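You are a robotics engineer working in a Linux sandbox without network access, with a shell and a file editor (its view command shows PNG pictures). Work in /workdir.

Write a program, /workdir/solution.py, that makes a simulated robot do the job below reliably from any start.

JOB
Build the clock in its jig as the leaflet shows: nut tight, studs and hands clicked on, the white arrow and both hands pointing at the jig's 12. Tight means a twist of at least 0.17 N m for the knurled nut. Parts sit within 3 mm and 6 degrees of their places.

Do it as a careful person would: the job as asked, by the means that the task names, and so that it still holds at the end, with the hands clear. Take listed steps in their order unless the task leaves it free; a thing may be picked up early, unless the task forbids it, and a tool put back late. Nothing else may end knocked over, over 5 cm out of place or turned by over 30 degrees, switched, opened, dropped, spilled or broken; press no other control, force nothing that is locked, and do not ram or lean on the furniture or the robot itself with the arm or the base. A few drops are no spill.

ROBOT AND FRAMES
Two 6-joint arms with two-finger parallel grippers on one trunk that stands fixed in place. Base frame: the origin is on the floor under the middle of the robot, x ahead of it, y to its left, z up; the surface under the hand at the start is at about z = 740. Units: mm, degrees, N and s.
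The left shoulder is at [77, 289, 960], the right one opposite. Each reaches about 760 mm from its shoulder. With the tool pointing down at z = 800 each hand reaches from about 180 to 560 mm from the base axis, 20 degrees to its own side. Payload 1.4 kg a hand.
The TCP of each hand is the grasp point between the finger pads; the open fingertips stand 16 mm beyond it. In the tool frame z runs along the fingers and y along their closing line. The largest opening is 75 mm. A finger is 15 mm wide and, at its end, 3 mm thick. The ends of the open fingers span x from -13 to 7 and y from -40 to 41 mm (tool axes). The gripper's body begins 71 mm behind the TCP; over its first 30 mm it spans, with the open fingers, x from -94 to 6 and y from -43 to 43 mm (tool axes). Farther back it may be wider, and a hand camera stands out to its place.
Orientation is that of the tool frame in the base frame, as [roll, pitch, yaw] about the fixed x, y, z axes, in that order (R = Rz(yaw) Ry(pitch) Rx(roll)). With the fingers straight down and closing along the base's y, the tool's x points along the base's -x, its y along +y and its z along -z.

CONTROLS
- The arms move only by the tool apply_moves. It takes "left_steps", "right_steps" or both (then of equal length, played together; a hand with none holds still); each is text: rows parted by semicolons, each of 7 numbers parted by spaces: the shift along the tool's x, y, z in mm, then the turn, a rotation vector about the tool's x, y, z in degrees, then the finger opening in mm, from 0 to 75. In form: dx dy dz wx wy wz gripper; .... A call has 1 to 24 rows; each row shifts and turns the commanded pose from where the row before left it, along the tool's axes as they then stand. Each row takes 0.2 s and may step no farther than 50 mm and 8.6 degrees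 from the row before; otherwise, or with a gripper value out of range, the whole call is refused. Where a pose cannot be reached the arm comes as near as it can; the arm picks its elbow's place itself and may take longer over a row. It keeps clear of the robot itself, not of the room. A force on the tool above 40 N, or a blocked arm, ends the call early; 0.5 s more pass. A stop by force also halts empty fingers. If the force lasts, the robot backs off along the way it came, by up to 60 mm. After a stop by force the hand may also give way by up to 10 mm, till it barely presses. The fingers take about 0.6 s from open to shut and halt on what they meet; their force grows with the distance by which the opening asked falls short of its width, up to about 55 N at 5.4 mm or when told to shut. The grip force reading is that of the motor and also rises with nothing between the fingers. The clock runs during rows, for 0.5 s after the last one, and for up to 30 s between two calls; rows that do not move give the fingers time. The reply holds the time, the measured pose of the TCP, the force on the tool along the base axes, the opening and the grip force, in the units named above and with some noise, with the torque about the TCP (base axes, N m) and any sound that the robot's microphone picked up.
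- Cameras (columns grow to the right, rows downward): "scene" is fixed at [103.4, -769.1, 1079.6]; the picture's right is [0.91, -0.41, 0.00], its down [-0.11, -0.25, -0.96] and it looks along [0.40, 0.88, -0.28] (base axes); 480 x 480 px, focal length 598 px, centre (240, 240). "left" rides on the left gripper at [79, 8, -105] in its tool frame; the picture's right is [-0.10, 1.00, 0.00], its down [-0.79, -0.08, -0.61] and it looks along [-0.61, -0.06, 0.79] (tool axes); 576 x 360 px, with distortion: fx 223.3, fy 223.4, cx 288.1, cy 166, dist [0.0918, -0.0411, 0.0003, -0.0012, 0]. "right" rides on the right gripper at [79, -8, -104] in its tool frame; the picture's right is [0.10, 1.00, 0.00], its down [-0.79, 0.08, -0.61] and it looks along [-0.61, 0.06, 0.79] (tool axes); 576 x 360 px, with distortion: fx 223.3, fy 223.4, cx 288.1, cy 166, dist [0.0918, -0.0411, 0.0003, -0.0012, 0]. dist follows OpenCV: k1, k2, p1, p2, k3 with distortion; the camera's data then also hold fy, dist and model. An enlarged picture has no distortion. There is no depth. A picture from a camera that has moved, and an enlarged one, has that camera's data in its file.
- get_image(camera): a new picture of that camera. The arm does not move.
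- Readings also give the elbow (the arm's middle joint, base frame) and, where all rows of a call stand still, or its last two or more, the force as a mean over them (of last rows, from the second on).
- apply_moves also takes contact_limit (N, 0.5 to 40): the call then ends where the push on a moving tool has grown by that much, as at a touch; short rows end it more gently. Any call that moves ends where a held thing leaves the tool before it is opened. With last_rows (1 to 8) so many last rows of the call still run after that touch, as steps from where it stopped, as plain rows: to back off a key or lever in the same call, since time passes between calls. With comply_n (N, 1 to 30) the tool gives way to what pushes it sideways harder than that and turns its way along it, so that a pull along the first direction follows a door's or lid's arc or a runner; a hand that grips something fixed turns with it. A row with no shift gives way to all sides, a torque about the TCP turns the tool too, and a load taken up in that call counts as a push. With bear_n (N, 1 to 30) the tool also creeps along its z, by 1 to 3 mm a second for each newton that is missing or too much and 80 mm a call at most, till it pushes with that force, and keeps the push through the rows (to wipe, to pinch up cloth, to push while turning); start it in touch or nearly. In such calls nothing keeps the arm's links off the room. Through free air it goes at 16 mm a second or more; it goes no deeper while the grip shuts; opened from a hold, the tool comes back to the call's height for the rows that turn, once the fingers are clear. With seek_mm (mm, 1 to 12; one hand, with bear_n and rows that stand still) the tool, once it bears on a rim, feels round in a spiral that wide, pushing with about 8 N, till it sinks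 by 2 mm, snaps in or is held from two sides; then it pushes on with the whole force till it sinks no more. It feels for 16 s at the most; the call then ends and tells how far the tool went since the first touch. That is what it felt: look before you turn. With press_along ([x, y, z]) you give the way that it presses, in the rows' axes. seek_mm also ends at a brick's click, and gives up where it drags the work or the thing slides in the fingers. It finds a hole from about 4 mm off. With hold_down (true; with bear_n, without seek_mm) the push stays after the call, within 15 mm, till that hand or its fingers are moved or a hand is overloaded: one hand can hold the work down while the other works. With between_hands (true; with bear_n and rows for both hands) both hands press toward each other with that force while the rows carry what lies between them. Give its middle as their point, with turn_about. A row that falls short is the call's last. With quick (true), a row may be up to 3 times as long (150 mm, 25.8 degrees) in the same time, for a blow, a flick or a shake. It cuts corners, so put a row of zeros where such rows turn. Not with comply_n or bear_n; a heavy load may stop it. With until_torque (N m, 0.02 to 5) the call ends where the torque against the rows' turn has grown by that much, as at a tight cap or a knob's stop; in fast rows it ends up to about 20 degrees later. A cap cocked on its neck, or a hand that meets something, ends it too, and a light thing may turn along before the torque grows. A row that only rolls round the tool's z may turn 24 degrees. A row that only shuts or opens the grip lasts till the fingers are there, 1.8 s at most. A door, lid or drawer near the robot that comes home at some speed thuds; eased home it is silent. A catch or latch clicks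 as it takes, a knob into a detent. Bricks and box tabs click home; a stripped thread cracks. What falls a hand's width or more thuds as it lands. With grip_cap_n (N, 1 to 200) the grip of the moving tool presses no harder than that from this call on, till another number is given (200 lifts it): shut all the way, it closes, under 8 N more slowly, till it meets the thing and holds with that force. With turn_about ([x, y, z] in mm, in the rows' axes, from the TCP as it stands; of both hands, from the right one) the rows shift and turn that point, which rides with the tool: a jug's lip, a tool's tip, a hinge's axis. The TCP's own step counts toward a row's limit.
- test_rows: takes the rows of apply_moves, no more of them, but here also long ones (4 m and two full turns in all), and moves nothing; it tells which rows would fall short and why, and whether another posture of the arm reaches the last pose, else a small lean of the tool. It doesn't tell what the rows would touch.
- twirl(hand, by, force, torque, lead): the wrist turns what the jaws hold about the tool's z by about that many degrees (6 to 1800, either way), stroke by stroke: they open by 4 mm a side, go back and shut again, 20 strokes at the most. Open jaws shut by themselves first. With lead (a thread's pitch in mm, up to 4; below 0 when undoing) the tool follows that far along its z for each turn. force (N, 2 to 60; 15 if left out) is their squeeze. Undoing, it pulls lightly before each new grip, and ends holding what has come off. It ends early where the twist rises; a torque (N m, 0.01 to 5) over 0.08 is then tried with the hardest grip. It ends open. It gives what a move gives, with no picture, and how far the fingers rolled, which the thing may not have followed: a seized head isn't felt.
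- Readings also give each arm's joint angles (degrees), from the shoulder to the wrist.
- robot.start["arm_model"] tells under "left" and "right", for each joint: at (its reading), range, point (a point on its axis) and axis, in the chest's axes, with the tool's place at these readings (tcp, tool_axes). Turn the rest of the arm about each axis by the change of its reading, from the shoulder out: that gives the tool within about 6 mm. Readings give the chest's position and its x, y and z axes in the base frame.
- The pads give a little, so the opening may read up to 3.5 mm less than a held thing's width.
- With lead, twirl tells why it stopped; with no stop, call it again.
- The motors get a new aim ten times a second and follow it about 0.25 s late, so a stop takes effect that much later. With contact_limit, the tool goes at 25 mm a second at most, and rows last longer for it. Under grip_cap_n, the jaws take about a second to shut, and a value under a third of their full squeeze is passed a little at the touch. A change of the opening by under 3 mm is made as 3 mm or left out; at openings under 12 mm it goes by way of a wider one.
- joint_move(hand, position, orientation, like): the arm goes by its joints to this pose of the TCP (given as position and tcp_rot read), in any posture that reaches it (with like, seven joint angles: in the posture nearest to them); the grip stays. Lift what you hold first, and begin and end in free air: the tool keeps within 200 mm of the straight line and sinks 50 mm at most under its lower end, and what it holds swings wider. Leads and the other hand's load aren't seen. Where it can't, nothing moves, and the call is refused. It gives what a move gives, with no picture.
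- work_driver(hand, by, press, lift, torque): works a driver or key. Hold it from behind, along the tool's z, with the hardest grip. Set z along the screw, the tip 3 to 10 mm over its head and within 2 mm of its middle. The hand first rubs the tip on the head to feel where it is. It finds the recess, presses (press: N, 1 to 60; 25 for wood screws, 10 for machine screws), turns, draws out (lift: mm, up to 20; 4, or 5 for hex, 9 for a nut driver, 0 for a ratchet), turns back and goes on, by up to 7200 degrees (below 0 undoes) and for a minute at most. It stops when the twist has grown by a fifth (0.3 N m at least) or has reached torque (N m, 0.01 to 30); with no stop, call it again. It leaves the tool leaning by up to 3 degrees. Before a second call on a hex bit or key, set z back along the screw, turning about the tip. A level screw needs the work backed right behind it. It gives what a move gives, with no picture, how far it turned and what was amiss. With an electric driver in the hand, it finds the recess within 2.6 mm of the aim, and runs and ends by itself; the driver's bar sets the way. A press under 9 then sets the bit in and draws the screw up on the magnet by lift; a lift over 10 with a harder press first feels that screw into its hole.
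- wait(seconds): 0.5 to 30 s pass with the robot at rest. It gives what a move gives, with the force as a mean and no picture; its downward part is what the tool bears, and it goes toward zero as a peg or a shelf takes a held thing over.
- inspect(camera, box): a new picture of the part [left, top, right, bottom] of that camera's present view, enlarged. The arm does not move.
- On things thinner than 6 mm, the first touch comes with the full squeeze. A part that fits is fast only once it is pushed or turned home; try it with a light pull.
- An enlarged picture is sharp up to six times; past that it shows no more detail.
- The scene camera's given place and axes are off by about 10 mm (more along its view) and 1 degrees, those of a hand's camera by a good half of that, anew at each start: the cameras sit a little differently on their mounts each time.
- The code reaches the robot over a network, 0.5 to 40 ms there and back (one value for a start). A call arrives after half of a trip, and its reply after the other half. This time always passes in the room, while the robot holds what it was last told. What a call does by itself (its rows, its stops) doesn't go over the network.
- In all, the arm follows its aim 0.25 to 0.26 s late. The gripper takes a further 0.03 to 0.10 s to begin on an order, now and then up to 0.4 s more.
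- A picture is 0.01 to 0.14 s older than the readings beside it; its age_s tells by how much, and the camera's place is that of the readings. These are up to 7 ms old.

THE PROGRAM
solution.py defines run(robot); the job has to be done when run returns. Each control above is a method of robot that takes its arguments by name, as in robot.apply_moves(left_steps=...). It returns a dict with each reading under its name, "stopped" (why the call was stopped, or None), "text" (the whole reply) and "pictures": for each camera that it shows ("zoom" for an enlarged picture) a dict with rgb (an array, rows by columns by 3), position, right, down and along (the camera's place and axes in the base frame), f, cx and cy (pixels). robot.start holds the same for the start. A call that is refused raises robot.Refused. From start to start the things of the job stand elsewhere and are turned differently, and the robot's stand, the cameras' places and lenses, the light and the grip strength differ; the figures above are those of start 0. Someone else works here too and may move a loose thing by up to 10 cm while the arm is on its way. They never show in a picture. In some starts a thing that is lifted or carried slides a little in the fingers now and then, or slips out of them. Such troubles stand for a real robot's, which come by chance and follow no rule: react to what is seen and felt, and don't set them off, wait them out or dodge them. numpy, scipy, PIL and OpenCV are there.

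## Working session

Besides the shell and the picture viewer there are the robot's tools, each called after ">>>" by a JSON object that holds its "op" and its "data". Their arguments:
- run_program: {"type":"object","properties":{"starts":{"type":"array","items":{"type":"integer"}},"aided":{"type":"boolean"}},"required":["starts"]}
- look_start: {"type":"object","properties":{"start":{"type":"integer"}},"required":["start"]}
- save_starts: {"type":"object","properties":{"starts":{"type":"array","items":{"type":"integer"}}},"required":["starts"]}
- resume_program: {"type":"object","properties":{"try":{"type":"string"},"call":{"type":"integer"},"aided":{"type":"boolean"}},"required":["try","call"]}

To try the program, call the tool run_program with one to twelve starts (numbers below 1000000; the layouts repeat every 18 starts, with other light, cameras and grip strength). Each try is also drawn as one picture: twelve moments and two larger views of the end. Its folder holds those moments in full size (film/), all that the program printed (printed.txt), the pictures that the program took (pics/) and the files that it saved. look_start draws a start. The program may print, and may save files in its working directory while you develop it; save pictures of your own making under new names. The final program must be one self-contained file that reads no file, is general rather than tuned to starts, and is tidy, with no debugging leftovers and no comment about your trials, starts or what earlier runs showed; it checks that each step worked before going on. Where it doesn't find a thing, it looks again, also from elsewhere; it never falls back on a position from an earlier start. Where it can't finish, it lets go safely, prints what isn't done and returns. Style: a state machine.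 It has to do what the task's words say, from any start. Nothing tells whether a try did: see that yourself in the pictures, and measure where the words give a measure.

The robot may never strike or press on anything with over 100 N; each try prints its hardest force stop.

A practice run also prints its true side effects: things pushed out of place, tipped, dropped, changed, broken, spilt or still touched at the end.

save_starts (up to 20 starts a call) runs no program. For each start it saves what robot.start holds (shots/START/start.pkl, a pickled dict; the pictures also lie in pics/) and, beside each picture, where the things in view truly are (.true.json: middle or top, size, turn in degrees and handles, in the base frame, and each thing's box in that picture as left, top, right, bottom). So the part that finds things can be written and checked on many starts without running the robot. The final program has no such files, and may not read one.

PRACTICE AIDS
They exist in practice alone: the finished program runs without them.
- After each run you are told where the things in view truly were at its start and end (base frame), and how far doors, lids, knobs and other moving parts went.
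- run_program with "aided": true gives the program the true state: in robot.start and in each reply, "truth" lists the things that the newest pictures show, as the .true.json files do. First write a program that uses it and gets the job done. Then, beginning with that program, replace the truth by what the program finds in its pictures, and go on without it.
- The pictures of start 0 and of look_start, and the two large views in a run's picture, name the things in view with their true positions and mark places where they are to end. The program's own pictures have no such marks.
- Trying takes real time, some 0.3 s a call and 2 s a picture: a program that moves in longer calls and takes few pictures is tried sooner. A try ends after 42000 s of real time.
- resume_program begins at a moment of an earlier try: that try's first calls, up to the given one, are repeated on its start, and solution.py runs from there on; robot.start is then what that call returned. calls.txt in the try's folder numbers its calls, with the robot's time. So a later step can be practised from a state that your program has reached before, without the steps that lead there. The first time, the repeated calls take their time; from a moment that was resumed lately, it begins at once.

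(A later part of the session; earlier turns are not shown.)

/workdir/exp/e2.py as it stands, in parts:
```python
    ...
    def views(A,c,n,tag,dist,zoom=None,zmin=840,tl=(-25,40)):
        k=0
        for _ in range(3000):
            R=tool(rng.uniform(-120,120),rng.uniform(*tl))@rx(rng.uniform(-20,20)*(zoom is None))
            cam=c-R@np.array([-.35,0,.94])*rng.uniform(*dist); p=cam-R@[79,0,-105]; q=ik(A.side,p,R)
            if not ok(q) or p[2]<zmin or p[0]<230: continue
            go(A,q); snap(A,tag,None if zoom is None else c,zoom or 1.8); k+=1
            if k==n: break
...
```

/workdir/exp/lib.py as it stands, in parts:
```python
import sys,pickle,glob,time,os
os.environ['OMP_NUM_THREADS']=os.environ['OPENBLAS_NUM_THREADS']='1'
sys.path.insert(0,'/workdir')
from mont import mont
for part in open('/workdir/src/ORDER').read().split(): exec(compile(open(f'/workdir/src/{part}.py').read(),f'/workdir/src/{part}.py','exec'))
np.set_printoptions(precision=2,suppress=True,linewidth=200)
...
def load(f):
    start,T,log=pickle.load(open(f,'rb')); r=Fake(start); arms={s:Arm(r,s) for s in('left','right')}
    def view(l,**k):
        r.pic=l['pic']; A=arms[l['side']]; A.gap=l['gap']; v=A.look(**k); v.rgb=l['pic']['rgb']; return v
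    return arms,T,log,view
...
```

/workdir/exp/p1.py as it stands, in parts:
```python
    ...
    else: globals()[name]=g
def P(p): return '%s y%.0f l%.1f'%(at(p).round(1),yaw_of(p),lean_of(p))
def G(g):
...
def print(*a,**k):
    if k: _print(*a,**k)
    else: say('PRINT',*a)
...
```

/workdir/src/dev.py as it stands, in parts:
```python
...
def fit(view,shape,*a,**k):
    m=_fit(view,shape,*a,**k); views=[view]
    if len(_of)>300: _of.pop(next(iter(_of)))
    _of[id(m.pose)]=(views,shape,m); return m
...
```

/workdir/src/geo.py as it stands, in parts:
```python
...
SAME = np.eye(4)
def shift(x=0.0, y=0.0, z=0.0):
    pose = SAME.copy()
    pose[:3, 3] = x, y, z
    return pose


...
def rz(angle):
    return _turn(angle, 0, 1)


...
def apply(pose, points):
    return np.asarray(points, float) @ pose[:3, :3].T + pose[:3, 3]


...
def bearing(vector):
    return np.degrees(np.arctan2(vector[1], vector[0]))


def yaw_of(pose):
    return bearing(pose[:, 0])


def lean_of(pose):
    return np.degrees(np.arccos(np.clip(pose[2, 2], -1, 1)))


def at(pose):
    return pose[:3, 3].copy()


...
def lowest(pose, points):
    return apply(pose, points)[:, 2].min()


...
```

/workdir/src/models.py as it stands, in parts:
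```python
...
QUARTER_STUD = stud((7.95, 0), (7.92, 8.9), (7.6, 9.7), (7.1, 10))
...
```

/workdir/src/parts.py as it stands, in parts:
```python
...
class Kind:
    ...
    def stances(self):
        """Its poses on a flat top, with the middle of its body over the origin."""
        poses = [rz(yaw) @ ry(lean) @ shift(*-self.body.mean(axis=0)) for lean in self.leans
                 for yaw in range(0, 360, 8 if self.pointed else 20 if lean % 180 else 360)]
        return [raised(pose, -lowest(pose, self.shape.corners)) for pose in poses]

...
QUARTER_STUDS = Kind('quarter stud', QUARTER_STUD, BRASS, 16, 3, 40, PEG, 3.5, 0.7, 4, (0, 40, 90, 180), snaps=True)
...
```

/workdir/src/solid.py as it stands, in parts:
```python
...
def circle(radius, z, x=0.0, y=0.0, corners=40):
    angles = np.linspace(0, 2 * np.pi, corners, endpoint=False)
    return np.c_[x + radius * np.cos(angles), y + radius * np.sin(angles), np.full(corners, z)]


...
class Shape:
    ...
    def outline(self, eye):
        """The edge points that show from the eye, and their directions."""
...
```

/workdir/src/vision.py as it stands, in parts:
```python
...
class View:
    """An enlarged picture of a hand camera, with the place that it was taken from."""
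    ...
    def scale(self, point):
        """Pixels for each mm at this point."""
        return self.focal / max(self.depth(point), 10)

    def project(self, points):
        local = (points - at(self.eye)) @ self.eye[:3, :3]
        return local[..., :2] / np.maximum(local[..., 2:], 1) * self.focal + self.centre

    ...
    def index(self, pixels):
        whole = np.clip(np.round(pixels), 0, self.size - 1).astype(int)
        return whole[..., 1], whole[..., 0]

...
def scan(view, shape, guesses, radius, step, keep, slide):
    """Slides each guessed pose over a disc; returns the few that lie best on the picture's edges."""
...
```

View /workdir/view/a.png

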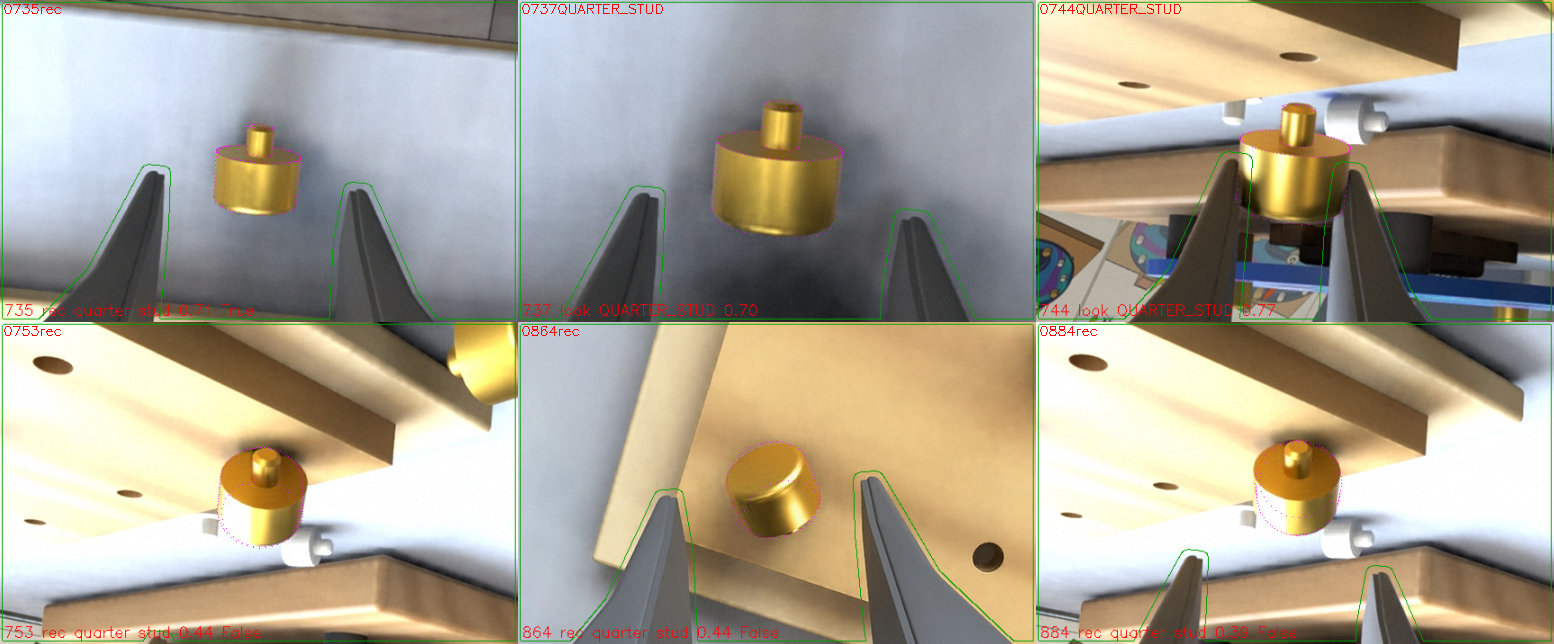

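```bash
cd /workdir && cat > exp/lib3.py <<'EOF'
import os,sys,pickle,glob,time
os.environ['OPENBLAS_NUM_THREADS']='1'
exec(''.join(open('/workdir/src/%s.py'%p).read() for p in open('/workdir/src/ORDER').read().split()))
np.set_printoptions(precision=2,suppress=True,linewidth=200)
class FakeArm:
    def __init__(s,d): s.d=d; s.joints=d['joints']; s.side=d['side']; s.gap=d['gap']
    def camera(s): return s.d['eye']
    def pose(s): return s.d['tool']
def unpack(d):
    rgb=cv2.imdecode(d['rgb'],1); v=View(FakeArm(d),dict(rgb=rgb,f=d['focal'],cx=d['centre'][0]+.5,cy=d['centre'][1]+.5)); v.clear=cv2.imdecode(d['clear'],0); v.rgb=rgb; v.call=d['call']; return v
def seen(run):
    out={}
    with open('/workdir/runs/%s/views.pkl'%run,'rb') as f:
        while True:
            try: who,n,pose,score,vs=pickle.load(f)
            except EOFError: return out
            out[vs[0]['call']]=(who,n,pose,score,vs[0])
def draw(v,items,text=''):
    im=v.rgb[:,:,::-1].copy()
    for (sh,T),col in zip(items,itertools.cycle([(255,0,255),(0,0,255),(0,255,0)])):
        im[v.index(v.project(v.outline(sh,T)[0]))]=col
    cv2.putText(im,'%d %s'%(v.call,text),(4,350),0,.55,(0,0,255),1); return im
def crop(v,sh,T,text='',half=70,k=3):
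    c=v.project(apply(T,sh.middle)); half=int(sh.radius*1.3*v.scale(at(T))); k=150/half
    M=np.array([[k,0,150-k*c[0]],[0,k,150-k*c[1]]]); im=cv2.warpAffine(v.rgb[:,:,::-1].copy(),M,(300,300),flags=cv2.INTER_CUBIC)
    for p in v.project(v.outline(sh,T)[0])@M[:,:2].T+M[:,2]: cv2.circle(im,tuple(int(x) for x in p.round()),1,(255,0,255),-1)
    cv2.putText(im,'%d %s'%(v.call,text),(4,292),0,.45,(0,0,255),1); return im
def sheet(ims,cols=5):
    ims=ims+[ims[0]*0]*(-len(ims)%cols); cv2.imwrite('/workdir/view/a.png',np.vstack([np.hstack(ims[i:i+cols]) for i in range(0,len(ims),cols)]))
def P(p): return '%s y%.0f l%.1f'%(at(p).round(1),yaw_of(p),lean_of(p))
EOF
cat > exp/r1.py <<'EOF'
exec(open('/workdir/exp/lib3.py').read())
S=seen('048_start0'); g=S[753][2]; g=S[1001][2]; ims=[]
for c in (753,782,864,879,884,890,900,932,942,986,1001,1064):
    v=unpack(S[c][4]); out=[]
    for sp in ([4,4,1,.3,.3,6],[4,4,1,6,6,6]):
        st=scan(v,QUARTER_STUD,[shift(*at(g))@rz(y)@shift(*-at(g))@g for y in range(0,360,20)],10,1.1,5,SAME)
        m=max((fit(v,QUARTER_STUD,s,sp) for s in st),key=lambda m:m.score); out.append('%.2f/%.2f %s'%(m.score,m.weakest,P(m.pose)))
    print(c,'%.2f'%S[c][3],*out); ims.append(crop(v,QUARTER_STUD,m.pose,out[1][:9]))
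sheet(ims,6)
EOF
python3 exp/r1.py
```

```text
753 0.44 0.42/0.21 [327.6 -70.9 762.4] y-139 l40.0 0.45/0.22 [327.7 -70.9 762.3] y-137 l38.6
782 0.57 0.40/0.28 [322.1 -72.5 762.5] y-78 l40.0 0.41/0.29 [322.  -72.5 762.6] y-78 l39.0
864 0.44 0.45/0.32 [323.6 -74.8 762.6] y42 l40.0 0.55/0.46 [327.7 -70.9 762.2] y-139 l44.2
879 0.55 0.40/0.24 [319.5 -77.6 762.5] y43 l40.0 0.41/0.24 [319.5 -77.6 762.5] y42 l39.8
884 0.39 0.42/0.28 [322.  -74.8 762.9] y-141 l40.0 0.44/0.32 [322.  -74.9 763. ] y-137 l41.3
890 0.52 0.40/0.25 [320.3 -77.2 762.5] y61 l40.0 0.42/0.27 [320.2 -77.3 762.5] y62 l42.2
900 0.39 0.42/0.29 [321.  -77.7 762.5] y43 l40.0 0.42/0.31 [320.9 -77.9 762.4] y42 l41.8
932 0.51 0.38/0.24 [322.  -77.9 762.6] y61 l40.0 0.40/0.24 [321.8 -77.9 762.6] y62 l40.7
942 0.47 0.47/0.31 [323.4 -74.7 762.5] y42 l40.0 0.56/0.45 [327.5 -70.8 762.3] y-138 l44.1
986 0.59 0.40/0.30 [320.5 -77.3 762.5] y62 l40.0 0.39/0.30 [320.4 -77.3 762.5] y62 l40.7
1001 0.48 0.48/0.34 [323.1 -75.5 762.5] y42 l40.0 0.54/0.38 [327.2 -71.6 762.2] y-138 l44.1
1064 0.59 0.41/0.23 [319.9 -77.9 762.5] y44 l40.0 0.42/0.25 [319.9 -77.9 762.5] y42 l40.1
```

View /workdir/view/a.png

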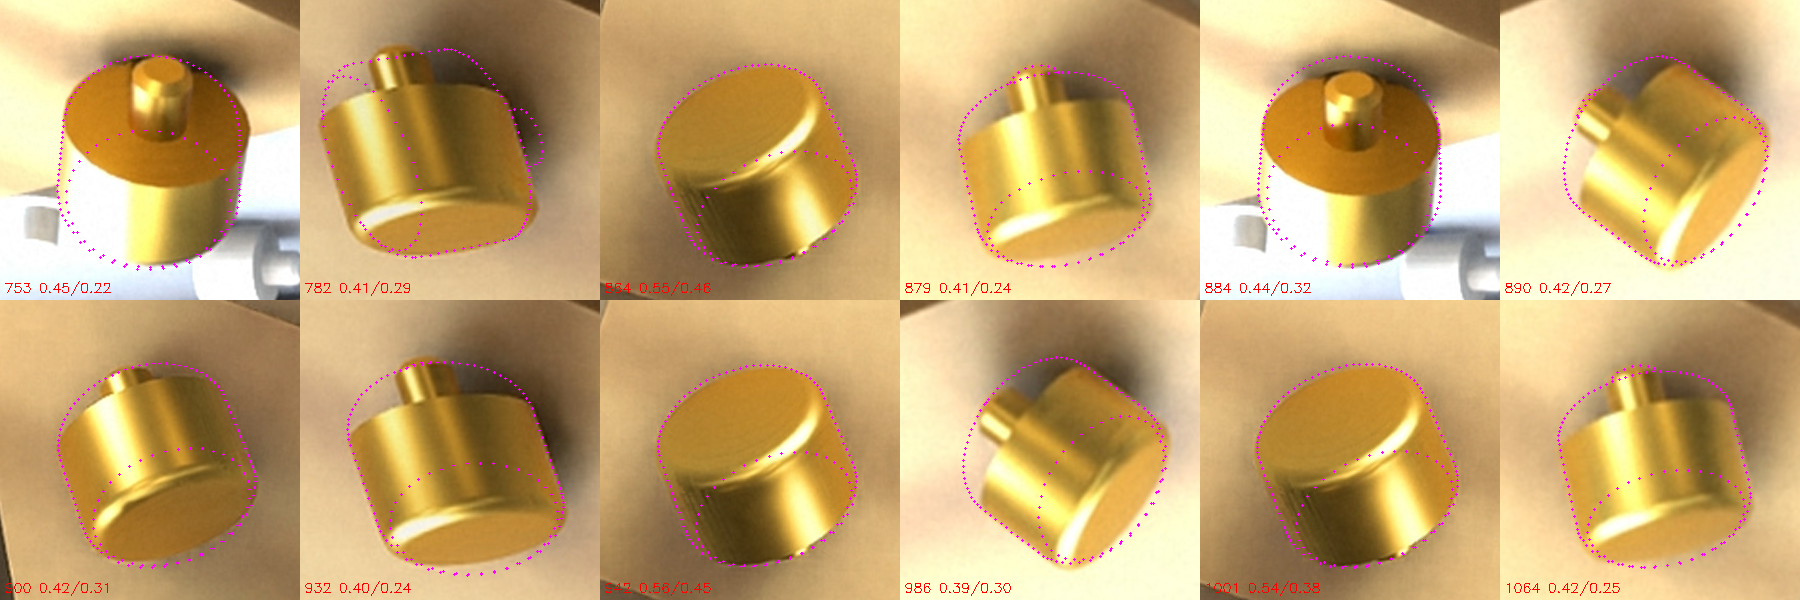

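```bash
cd /workdir && cat > exp/r1.py <<'EOF'
exec(open('/workdir/exp/lib3.py').read())
S=seen('048_start0'); g=S[1001][2]; ims=[]; kind=QUARTER_STUDS
for c in (753,782,864,879,884,890,900,932,942,986,1001,1064,681,708,735,790,805,830):
    v=unpack(S[c][4]); out=[]; spot=apply(S[c][2],[0,0,5]); fl=lowest(S[c][2],kind.shape.corners)
    guesses=[shift(*spot[:2],fl)@s for s in kind.stances()]
    st=scan(v,QUARTER_STUD,guesses,10,1.1,5,SAME)+[s for g in (guesses[0],guesses[-1]) for s in scan(v,QUARTER_STUD,[g],10,1.1,1,SAME)]
    key=lambda m:m.evidence*m.score
    ms=sorted((fit(v,QUARTER_STUD,s,[4,4,1,.3,.3,6]) for s in st),key=key)
    fr=[fit(v,QUARTER_STUD,m.pose,[4,4,1.5,25,25,10],(14,12,10,7,7,5,3,2,2)) for m in ms]
    m=max(fr,key=key)
    print(c,*['%.2f/%.2f %4.1f y%.0f l%.0f |'%(m.score,m.weakest,key(m),bearing(m.pose[:,2]),lean_of(m.pose)) for m in (ms[-1],fr[-1],max(fr[-3:],key=key),m)]); ims.append(crop(v,QUARTER_STUD,m.pose))
sheet(ims[:12],6)
EOF
python3 exp/r1.py
```

```text
753 0.44/0.24  7.9 y-141 l40 | 0.51/0.30 13.0 y-140 l32 | 0.53/0.35 15.0 y-128 l32 | 0.58/0.38 18.5 y-134 l19 |
782 0.54/0.42 17.4 y23 l90 | 0.56/0.45 19.8 y24 l89 | 0.63/0.49 22.8 y-156 l92 | 0.63/0.49 22.8 y-156 l92 |
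864 0.44/0.28  7.1 y-137 l40 | 0.68/0.56 28.0 y-134 l50 | 0.68/0.56 28.0 y-134 l50 | 0.68/0.56 28.0 y-134 l50 |
879 0.55/0.32 14.1 y-141 l90 | 0.60/0.48 18.0 y-141 l93 | 0.60/0.48 18.0 y-141 l93 | 0.60/0.48 18.0 y-141 l93 |
884 0.41/0.28  5.8 y-142 l40 | 0.41/0.26  5.5 y-142 l45 | 0.47/0.29 11.1 y-137 l100 | 0.58/0.35 18.1 y-144 l19 |
890 0.55/0.30 14.8 y-156 l90 | 0.65/0.50 23.6 y-153 l93 | 0.65/0.50 23.6 y-153 l93 | 0.65/0.50 23.6 y-153 l93 |
900 0.42/0.29  6.3 y43 l40 | 0.54/0.33 14.3 y41 l53 | 0.54/0.33 14.3 y41 l53 | 0.54/0.33 14.3 y41 l53 |
932 0.55/0.35 15.8 y-155 l90 | 0.61/0.47 21.1 y-153 l91 | 0.59/0.49 22.5 y27 l89 | 0.59/0.49 22.5 y27 l89 |
942 0.46/0.31  9.3 y41 l40 | 0.63/0.59 23.9 y41 l55 | 0.72/0.58 32.8 y-134 l51 | 0.72/0.58 32.8 y-134 l51 |
986 0.56/0.32 15.6 y-156 l90 | 0.64/0.54 22.6 y-154 l92 | 0.64/0.54 22.6 y-154 l92 | 0.64/0.54 22.6 y-154 l92 |
1001 0.48/0.33 10.8 y42 l40 | 0.62/0.56 23.2 y43 l55 | 0.71/0.58 32.6 y-135 l51 | 0.71/0.58 32.6 y-135 l51 |
1064 0.54/0.47 16.2 y39 l90 | 0.55/0.46 17.0 y38 l89 | 0.55/0.46 17.0 y38 l89 | 0.55/0.46 17.0 y38 l89 |
681 0.81/0.73 46.1 y-99 l0 | 0.82/0.73 47.4 y127 l1 | 0.82/0.73 47.4 y127 l1 | 0.82/0.73 47.4 y127 l1 |
708 0.76/0.65 40.5 y-114 l0 | 0.82/0.79 48.1 y-132 l3 | 0.82/0.79 48.1 y-132 l3 | 0.82/0.79 48.1 y-132 l3 |
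735 0.71/0.65 35.0 y1 l90 | 0.79/0.60 47.5 y1 l92 | 0.79/0.60 47.5 y1 l92 | 0.79/0.60 47.5 y1 l92 |
790 0.74/0.65 36.4 y-180 l90 | 0.73/0.63 34.6 y-179 l90 | 0.73/0.63 34.6 y-179 l90 | 0.73/0.63 34.6 y-179 l90 |
805 0.76/0.67 40.5 y-120 l90 | 0.73/0.60 36.8 y-119 l88 | 0.73/0.60 36.8 y-119 l88 | 0.73/0.60 36.8 y-119 l88 |
830 0.70/0.64 37.3 y169 l0 | 0.70/0.63 37.0 y116 l2 | 0.70/0.63 37.0 y116 l2 | 0.70/0.63 37.0 y116 l2 |
```

```bash
cd /workdir && wc -l src/*.py && cat build.sh && cat exp/p1.py
```

```text
  256 src/arm.py
   51 src/calib.py
  207 src/cell.py
   74 src/dev.py
  228 src/face.py
  122 src/geo.py
  230 src/grip.py
  156 src/job.py
   54 src/kin.py
   92 src/models.py
  147 src/parts.py
  144 src/plan.py
   96 src/solid.py
  209 src/vision.py
 2066 total
#!/bin/bash
# build.sh final | build.sh exp/file.py [checkpoint]
cd /workdir
for p in $(cat src/ORDER); do cat src/$p.py; done > solution.py
if [ "$1" != final ]; then cat src/dev.py >> solution.py; echo "RESUME='${2:+/workdir/$2}'" >> solution.py; cat exp/h.py $1 >> solution.py; fi
python3 -m py_compile solution.py && (python3 -m pyflakes solution.py 2>/dev/null; wc -l solution.py)

# ---- dev driver: logs and checkpoints
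def _wrap(owner,name,before=None,after=None):
    f=getattr(owner,name) if owner else globals()[name]
    def g(*a,**k):
        if before: before(*a,**k)
        r=f(*a,**k)
        if after: after(r,*a,**k)
        return r
    if owner: setattr(owner,name,g)
    else: globals()[name]=g
def P(p): return '%s y%.0f l%.1f'%(at(p).round(1),yaw_of(p),lean_of(p))
def G(g):
    t=np.degrees(np.arcsin(np.clip(-g.pose[2,0],-1,1)))
    return '%s@%s h%.0f t%.0f %s'%(g.arm.side[0],at(g.rest.pose).round(),bearing(-g.pose[:,0]),t,g.rest.base.name if g.rest.base else '')
_print=print
def print(*a,**k):
    if k: _print(*a,**k)
    else: say('PRINT',*a)
def st(arm,tag,goal=None):
    say('  ',tag,arm.side[0],(apply(arm.pose(),TIP[0])-apply(goal,TIP[0])).round(1) if goal is not None else at(arm.pose()).round(1),'F',arm.force,'gap %.1f'%arm.gap)
_wrap(Planner,'route',after=lambda r,s,part,goals: say('ROUTE',part.name,P(part.pose),' > '.join(G(g) for g in r)))
_wrap(Arm,'reach',after=lambda r,s,pose,*a,**k: st(s,'reach',pose))
_wrap(Arm,'lower',after=lambda r,s,z: st(s,'lower %.1f'%(s.pose()[2,3]-z)))
_wrap(Grip,'work_in',before=lambda s,g: st(s.arm,'LANDED',g),after=lambda r,s,g: st(s.arm,'WORKED %s %.1f'%(s.kind.name,r),g))
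_wrap(Arm,'stir',after=lambda r,s,pose,*a,**k: st(s,'stir',pose))
_wrap(Arm,'set_opening',after=lambda r,s,*a,**k: st(s,'opening %.0f'%s.opening))
_wrap(Arm,'settle',after=lambda r,s,pose,force=(0,0,0),*a,**k: sys._getframe(2).f_code.co_name in('work_in','press','pick','lay','thread','nudge_face') and st(s,'settle %s %s'%(sys._getframe(2).f_code.co_name,np.round(force,1)),pose))
_wrap(Grip,'watch',after=lambda r,s: say('   held vs plan',(at(s.held)-at(s.planned)).round(1),to_step(s.held@inverse(s.planned))[3:].round(1)))
_wrap(Fitter,'misfit',after=lambda r,s,arm,part,*a: say('MISFIT',part.name,r))
_wrap(Fitter,'install',before=lambda s,kind,*a: save(Dev.job,'install '+kind.name))
_cred=Finder.credible
def _c(view,kind,m,seen):
    r=_cred(view,kind,m,seen)
    if r or seen<.5:
        say('   recognise',kind.name,bool(r),'%.2f/%.2f/%.2f'%(m.score,m.weakest,m.seen),P(m.pose)); overlay(view,[(kind.shape,m.pose)],'rec %s %.2f %s'%(kind.name,m.score,bool(r)),'rec')
        with open('views.pkl','ab') as f: pickle.dump(('recognise',_names()[id(kind.shape)],m.pose,m.score,[pack(view)]),f)
    return r
Finder.credible=staticmethod(_c)
for _s in list(State)[:-1]:
    def _b(job,_s=_s):
        save(job,'STATE '+_s.name)
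        if _s.name==STOP: raise KeyboardInterrupt
    _wrap(Job,_s.name.lower(),before=_b)
STOP=open('/workdir/exp/STOP').read().strip()
Job.TRIES=2
def run(robot):
    spy=Spy(robot)
    if RESUME:
        Dev.job=restore(RESUME)
    else: Dev.job=Job(spy)
    try: Dev.job.run()
    except KeyboardInterrupt: say('stopped for development')
    except Exception: say(traceback.format_exc()); _print(traceback.format_exc()[-200:])
    say('END real %.0f cpu %.0f'%(time.time()-Dev.t0,time.process_time()))
```

```bash
cd /workdir && cat src/geo.py src/solid.py src/models.py
```

```text
"""Builds the poured clock in its jig with two soft arms and their hand cameras.

Lengths are in mm, angles in degrees, forces in N. A pose is a 4 x 4 matrix in the base frame.
"""
import collections
import dataclasses
import enum
import functools
import heapq
import itertools
import math

import cv2
import numpy as np
from scipy.spatial import ConvexHull
from scipy.spatial.transform import Rotation


class Trouble(Exception):
    """A step did not work; the state machine looks again and retries it."""


# ---------------------------------------------------------------- geometry

UP = np.array([0.0, 0.0, 1.0])
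SAME = np.eye(4)


def shift(x=0.0, y=0.0, z=0.0):
    pose = SAME.copy()
    pose[:3, 3] = x, y, z
    return pose


def _turn(angle, i, j):
    pose = SAME.copy()
    pose[i, i] = pose[j, j] = math.cos(math.radians(angle))
    pose[j, i] = math.sin(math.radians(angle))
    pose[i, j] = -pose[j, i]
    return pose


def rx(angle):
    return _turn(angle, 1, 2)


def ry(angle):
    return _turn(angle, 2, 0)


def rz(angle):
    return _turn(angle, 0, 1)


def inverse(pose):
    out = SAME.copy()
    out[:3, :3] = pose[:3, :3].T
    out[:3, 3] = -pose[:3, 3] @ pose[:3, :3]
    return out


def apply(pose, points):
    return np.asarray(points, float) @ pose[:3, :3].T + pose[:3, 3]


def from_step(step):
    """The pose that shifts by step[:3] and turns by the rotation vector step[3:]."""
    pose = shift(*step[:3])
    pose[:3, :3] = cv2.Rodrigues(np.radians(np.asarray(step[3:], float)))[0]
    return pose


def to_step(pose):
    return np.r_[pose[:3, 3], np.degrees(cv2.Rodrigues(pose[:3, :3])[0][:, 0])]


def unit(vectors):
    vectors = np.asarray(vectors, float)
    return vectors / (np.linalg.norm(vectors, axis=-1, keepdims=True) + 1e-12)


def wrap(angle, period=360.0):
    return (angle + period / 2) % period - period / 2


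def bearing(vector):
    return np.degrees(np.arctan2(vector[1], vector[0]))


def yaw_of(pose):
    return bearing(pose[:, 0])


def lean_of(pose):
    return np.degrees(np.arccos(np.clip(pose[2, 2], -1, 1)))


def at(pose):
    return pose[:3, 3].copy()


def apart(a, b):
    """Level distance between two points."""
    return np.hypot(a[0] - b[0], a[1] - b[1])


def raised(pose, height):
    return shift(z=height) @ pose


def level(pose, height):
    """The pose set upright at this height."""
    return shift(*at(pose)[:2], height) @ rz(yaw_of(pose))


def lowest(pose, points):
    return apply(pose, points)[:, 2].min()


def pointing(heading, tilt):
    """The tool's axes: fingers down, then swung by the tilt toward the heading; the camera behind."""
    return rz(heading) @ ry(180 - tilt)


# ---------------------------------------------------------------- shapes

def circle(radius, z, x=0.0, y=0.0, corners=40):
    angles = np.linspace(0, 2 * np.pi, corners, endpoint=False)
    return np.c_[x + radius * np.cos(angles), y + radius * np.sin(angles), np.full(corners, z)]


def polygon(corners, z):
    return np.c_[np.array(corners, float), np.full(len(corners), z)]


class Solid:
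    """A convex body through matching loops of corners, from the bottom up and all counter-clockwise."""

    def __init__(self, *loops, smooth=False):
        self.loops, self.smooth, self.corners = np.array(loops), smooth, np.vstack(loops)
        self.planes = np.unique(ConvexHull(self.corners).equations.round(6), axis=0)

    def edges(self):
        """Each edge as: its ends, the normals of its two faces, whether it shows only in outline."""
        loops, ahead = self.loops, np.roll(self.loops, -1, axis=1)
        sides = unit(np.cross(ahead[:-1] - loops[:-1], loops[1:] - loops[:-1]))
        for k, i in np.ndindex(loops.shape[:2]):
            below, above = [-UP, *sides[:, i], UP][k:k + 2]
            yield loops[k, i], ahead[k, i], below, above, 0 < k < len(sides)
            if k < len(sides):
                yield loops[k, i], loops[k + 1, i], above, sides[k, i - 1], self.smooth

    def hides(self, points, eye, skin=0.02):
        start = points @ self.planes[:, :3].T + self.planes[:, 3] + skin
        slope = (eye - points) @ self.planes[:, :3].T
        cut = -start / np.where(slope == 0, 1e-9, slope)
        enters = np.where(slope < 0, cut, 0).max(axis=1)
        return enters < np.where(slope >= 0, cut, 1).min(axis=1)

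    def distance(self, points):
        """A lower bound of each point's distance; below zero inside."""
        return (points @ self.planes[:, :3].T + self.planes[:, 3]).max(axis=1)


def cylinder(radius, foot, top, x=0.0, y=0.0, corners=40):
    return Solid(circle(radius, foot, x, y, corners), circle(radius, top, x, y, corners), smooth=True)


def prism(corners, foot, top):
    return Solid(polygon(corners, foot), polygon(corners, top))


def oblong(x0, x1, y0, y1):
    (x0, x1), (y0, y1) = sorted((x0, x1)), sorted((y0, y1))
    return [(x0, y0), (x1, y0), (x1, y1), (x0, y1)]


def block(x0, x1, y0, y1, foot, top):
    return prism(oblong(x0, x1, y0, y1), foot, top)


class Shape:
    """Solids and marks on them (the loops of holes and print), sampled along their edges."""

    def __init__(self, solids, marks=(), spacing=1.0):
        self.solids = solids
        self.corners = np.vstack([solid.corners for solid in solids] + list(marks))
        self.middle = (self.corners.min(axis=0) + self.corners.max(axis=0)) / 2
        self.radius = np.linalg.norm(self.corners - self.middle, axis=1).max()
        edges = [edge for solid in solids for edge in solid.edges()]
        for loop in marks:
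            edges += [(a, b, UP, -UP, False) for a, b in zip(loop, np.roll(loop, -1, axis=0))]
        samples = []
        for a, b, first, second, smooth in edges:
            count = max(1, round(np.linalg.norm(b - a) / spacing))
            samples += [[*(a + (b - a) * (i + 0.5) / count), *unit(b - a), *first, *second, smooth]
                        for i in range(count)]
        self.samples = np.array(samples)
        cloud = np.vstack([self.corners, self.samples[:, :3]])
        self.cloud = cloud[np.unique(np.round(cloud / 3), axis=0, return_index=True)[1]]

    def outline(self, eye):
        """The edge points that show from the eye, and their directions."""
        points, along, first, second, smooth = np.split(self.samples, [3, 6, 9, 12], axis=1)
        faces = [(normal * (eye - points)).sum(axis=1) > 0 for normal in (first, second)]
        shows = (faces[0] != faces[1]) | (faces[0] & (smooth[:, 0] == 0))
        points, along = points[shows], along[shows]
        shows = ~self.hides(points, eye)
        return points[shows], along[shows]

    def hides(self, points, eye):
        hidden = np.zeros(len(points), bool)
        for solid in self.solids:
            hidden |= solid.hides(points, eye)
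        return hidden

    def distance(self, points):
        return np.min([solid.distance(points) for solid in self.solids], axis=0)


# ---------------------------------------------------------------- the things of the job
# Each shape stands on z = 0; its x axis points at its 12, where it has one.

TABLE = 740.0
BOTH = (1, -1)

BOARD_TOP, RACK_TOP = 9.0, 17.0
RACK_HOLES = [shift(x, y, RACK_TOP) for x in (-44, 0, 44) for y in (-66, -22, 22, 66)]
TRAY = Shape(
    [block(-72, 228, -161.7, 98, 0, BOARD_TOP), block(-60, 60, -84, 84, BOARD_TOP, RACK_TOP)]
    + [block(x - 20, x + 20, -128, -116, BOARD_TOP, RACK_TOP) for x in (-27, 38)]
    + [block(x - half, x + half, y - 11.5, y + 11.5, BOARD_TOP, RACK_TOP)
       for x, y, half in ((104, -77, 11), (104, -129.5, 11), (138.3, -77, 3.5), (143.6, -129.5, 3.5))],
    [apply(hole, circle(2.9, 0, corners=12)) for hole in RACK_HOLES], spacing=5)

PLATE_TOP, NEST_TOP, POST_TOP = 22.0, 30.5, 42.0
JIG = Shape(
    [block(-110, 130, -100, 100, 0, PLATE_TOP), block(107.5, 129.5, -14, 14, PLATE_TOP, 48),
     block(-37, -29, -37, 37, PLATE_TOP, NEST_TOP)]
    + [block(29, 37, 11.5 * b, 37 * b, PLATE_TOP, NEST_TOP) for b in BOTH]
    + [block(16.5 * a, 29 * a, 29 * b, 37 * b, PLATE_TOP, NEST_TOP) for a in BOTH for b in BOTH]
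    + [cylinder(9, PLATE_TOP, POST_TOP, 60 * a, 60 * b, 20) for a in BOTH for b in BOTH],
    spacing=4)

STAND_TOP, FACE_TOP = 39.0, 6.0
STAND = Shape([block(-150, 150, -130, 130, 0, BOARD_TOP)]
              + [block(-60, 60, 44 * b, 56 * b, BOARD_TOP, STAND_TOP) for b in BOTH], spacing=6)
FACE_HOLES = [rz(-30 * hour) @ shift(84, 0, FACE_TOP) for hour in range(12)]
ARROW = polygon([(55, -9), (73.5, 0), (55, 9)], FACE_TOP)
FACE = Shape(
    [cylinder(100, 0, FACE_TOP, corners=96)],
    [ARROW, circle(4.35, FACE_TOP, corners=20), circle(7, FACE_TOP, corners=24)]
    + [apply(hole, circle(r, 0, corners=12)) for hole in FACE_HOLES for r in (2.75, 4.3)], spacing=4)

LEAFLET = Shape(
    [Solid(polygon(oblong(0, 150, -210, 210), 0), polygon(oblong(146, 150, -210, 210), 263))],
    [apply(shift(-0.5) @ ry(29), [(0, y, z) for y, z in oblong(*panel)])
     for panel in ((-101, 0, 10, 274), (101, 202, 10, 274), (-202, 202, 98, 186))], spacing=10)

CASE_TOP, THREAD_TOP, PIPE_TOP, PIN_TOP = 16.0, 39.0, 47.7, 56.0
SHAFT = [cylinder(4, CASE_TOP, THREAD_TOP), cylinder(2.75, THREAD_TOP, PIPE_TOP, corners=24),
         cylinder(1.55, PIPE_TOP, PIN_TOP, corners=16)]
LETTERING = polygon(oblong(-21, -13, -21, 21), CASE_TOP)
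MOVEMENT = Shape([block(-27.6, 27.6, -27.6, 27.6, 0.4, CASE_TOP - 0.4), block(28, 44, -8.5, 8.5, 1, 2)] + SHAFT)


def ring(radius, bore, height, *more):
    return Shape([cylinder(radius, 0, height, corners=48), *more], [circle(bore, height, corners=32)], 0.8)


def stud(*profile):
    head = Solid(*(circle(radius, z) for radius, z in profile), smooth=True)
    return Shape([head, cylinder(2.4, 0.3 - PEG, 0, corners=20)], spacing=0.8)


def clock_hand(bore, length, waist):
    blade = [(5, -4), (0.6 * length, -waist), (length, 0), (0.6 * length, waist), (5, 4)]
    return ring(7.5, bore, 8, prism(blade, 0, 2.5))


PEG = 5.4
GASKET, WASHER, NUT = ring(14, 4.35, 4), ring(12, 4.3, 2), ring(10.7, 4.3, 10)
QUARTER_STUD = stud((7.95, 0), (7.92, 8.9), (7.6, 9.7), (7.1, 10))
HOUR_STUD = stud((6, 0), (5.97, 9), (5.75, 9.7))
HOUR_HAND, MINUTE_HAND = clock_hand(2.95, 50, 6.5), clock_hand(1.8, 72.5, 4.5)

PLATFORM = Shape([block(-150, 160, -440, 440, 800, 860)])

# A finger's sections in the tool frame: z, least x, and the inner and outer side from its pad.
FINGER = [(16, -4, 0, 2.9), (4.6, -13.7, 0, 4.9), (-11.5, -29.5, 0.9, 7.7), (-32, -58, 0.5, 16.2),
          (-46, -95, 1, 27), (-71, -95, 1, 30)]
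HOUSING = [block(-94, 6, -43, 43, -101, -71), cylinder(34, -200, -101, -44, corners=12),
           block(72, 110, -26, 26, -132, -98)]
WRIST = Shape([block(-90, 30, -30, 30, 43, 105), block(-32, 32, -45, 45, -32, 43)], spacing=15)
TIP = np.array([(7, 0, 16), (-4, 0, 16)], float)
OPEN = 75.0
OPEN_FINGERS = Shape([], [np.array([(7, side * (OPEN / 2 + outer), z) for z, _, _, outer in FINGER[3::-1]]
                                   + [(7, side * OPEN / 2, 16)]
                                   + [(x, side * (OPEN / 2 + inner), z) for z, x, inner, _ in FINGER[:4]])
                          for side in BOTH])


@functools.lru_cache(maxsize=None)
def gripper(gap):
    solids = []
    for side in BOTH:
        loops = [polygon(oblong(x, 7, side * (gap / 2 + inner), side * (gap / 2 + outer)), z)
                 for z, x, inner, outer in FINGER]
        solids += [Solid(lower, upper) for upper, lower in zip(loops, loops[1:])]
    return Shape(solids + HOUSING, spacing=8)
```

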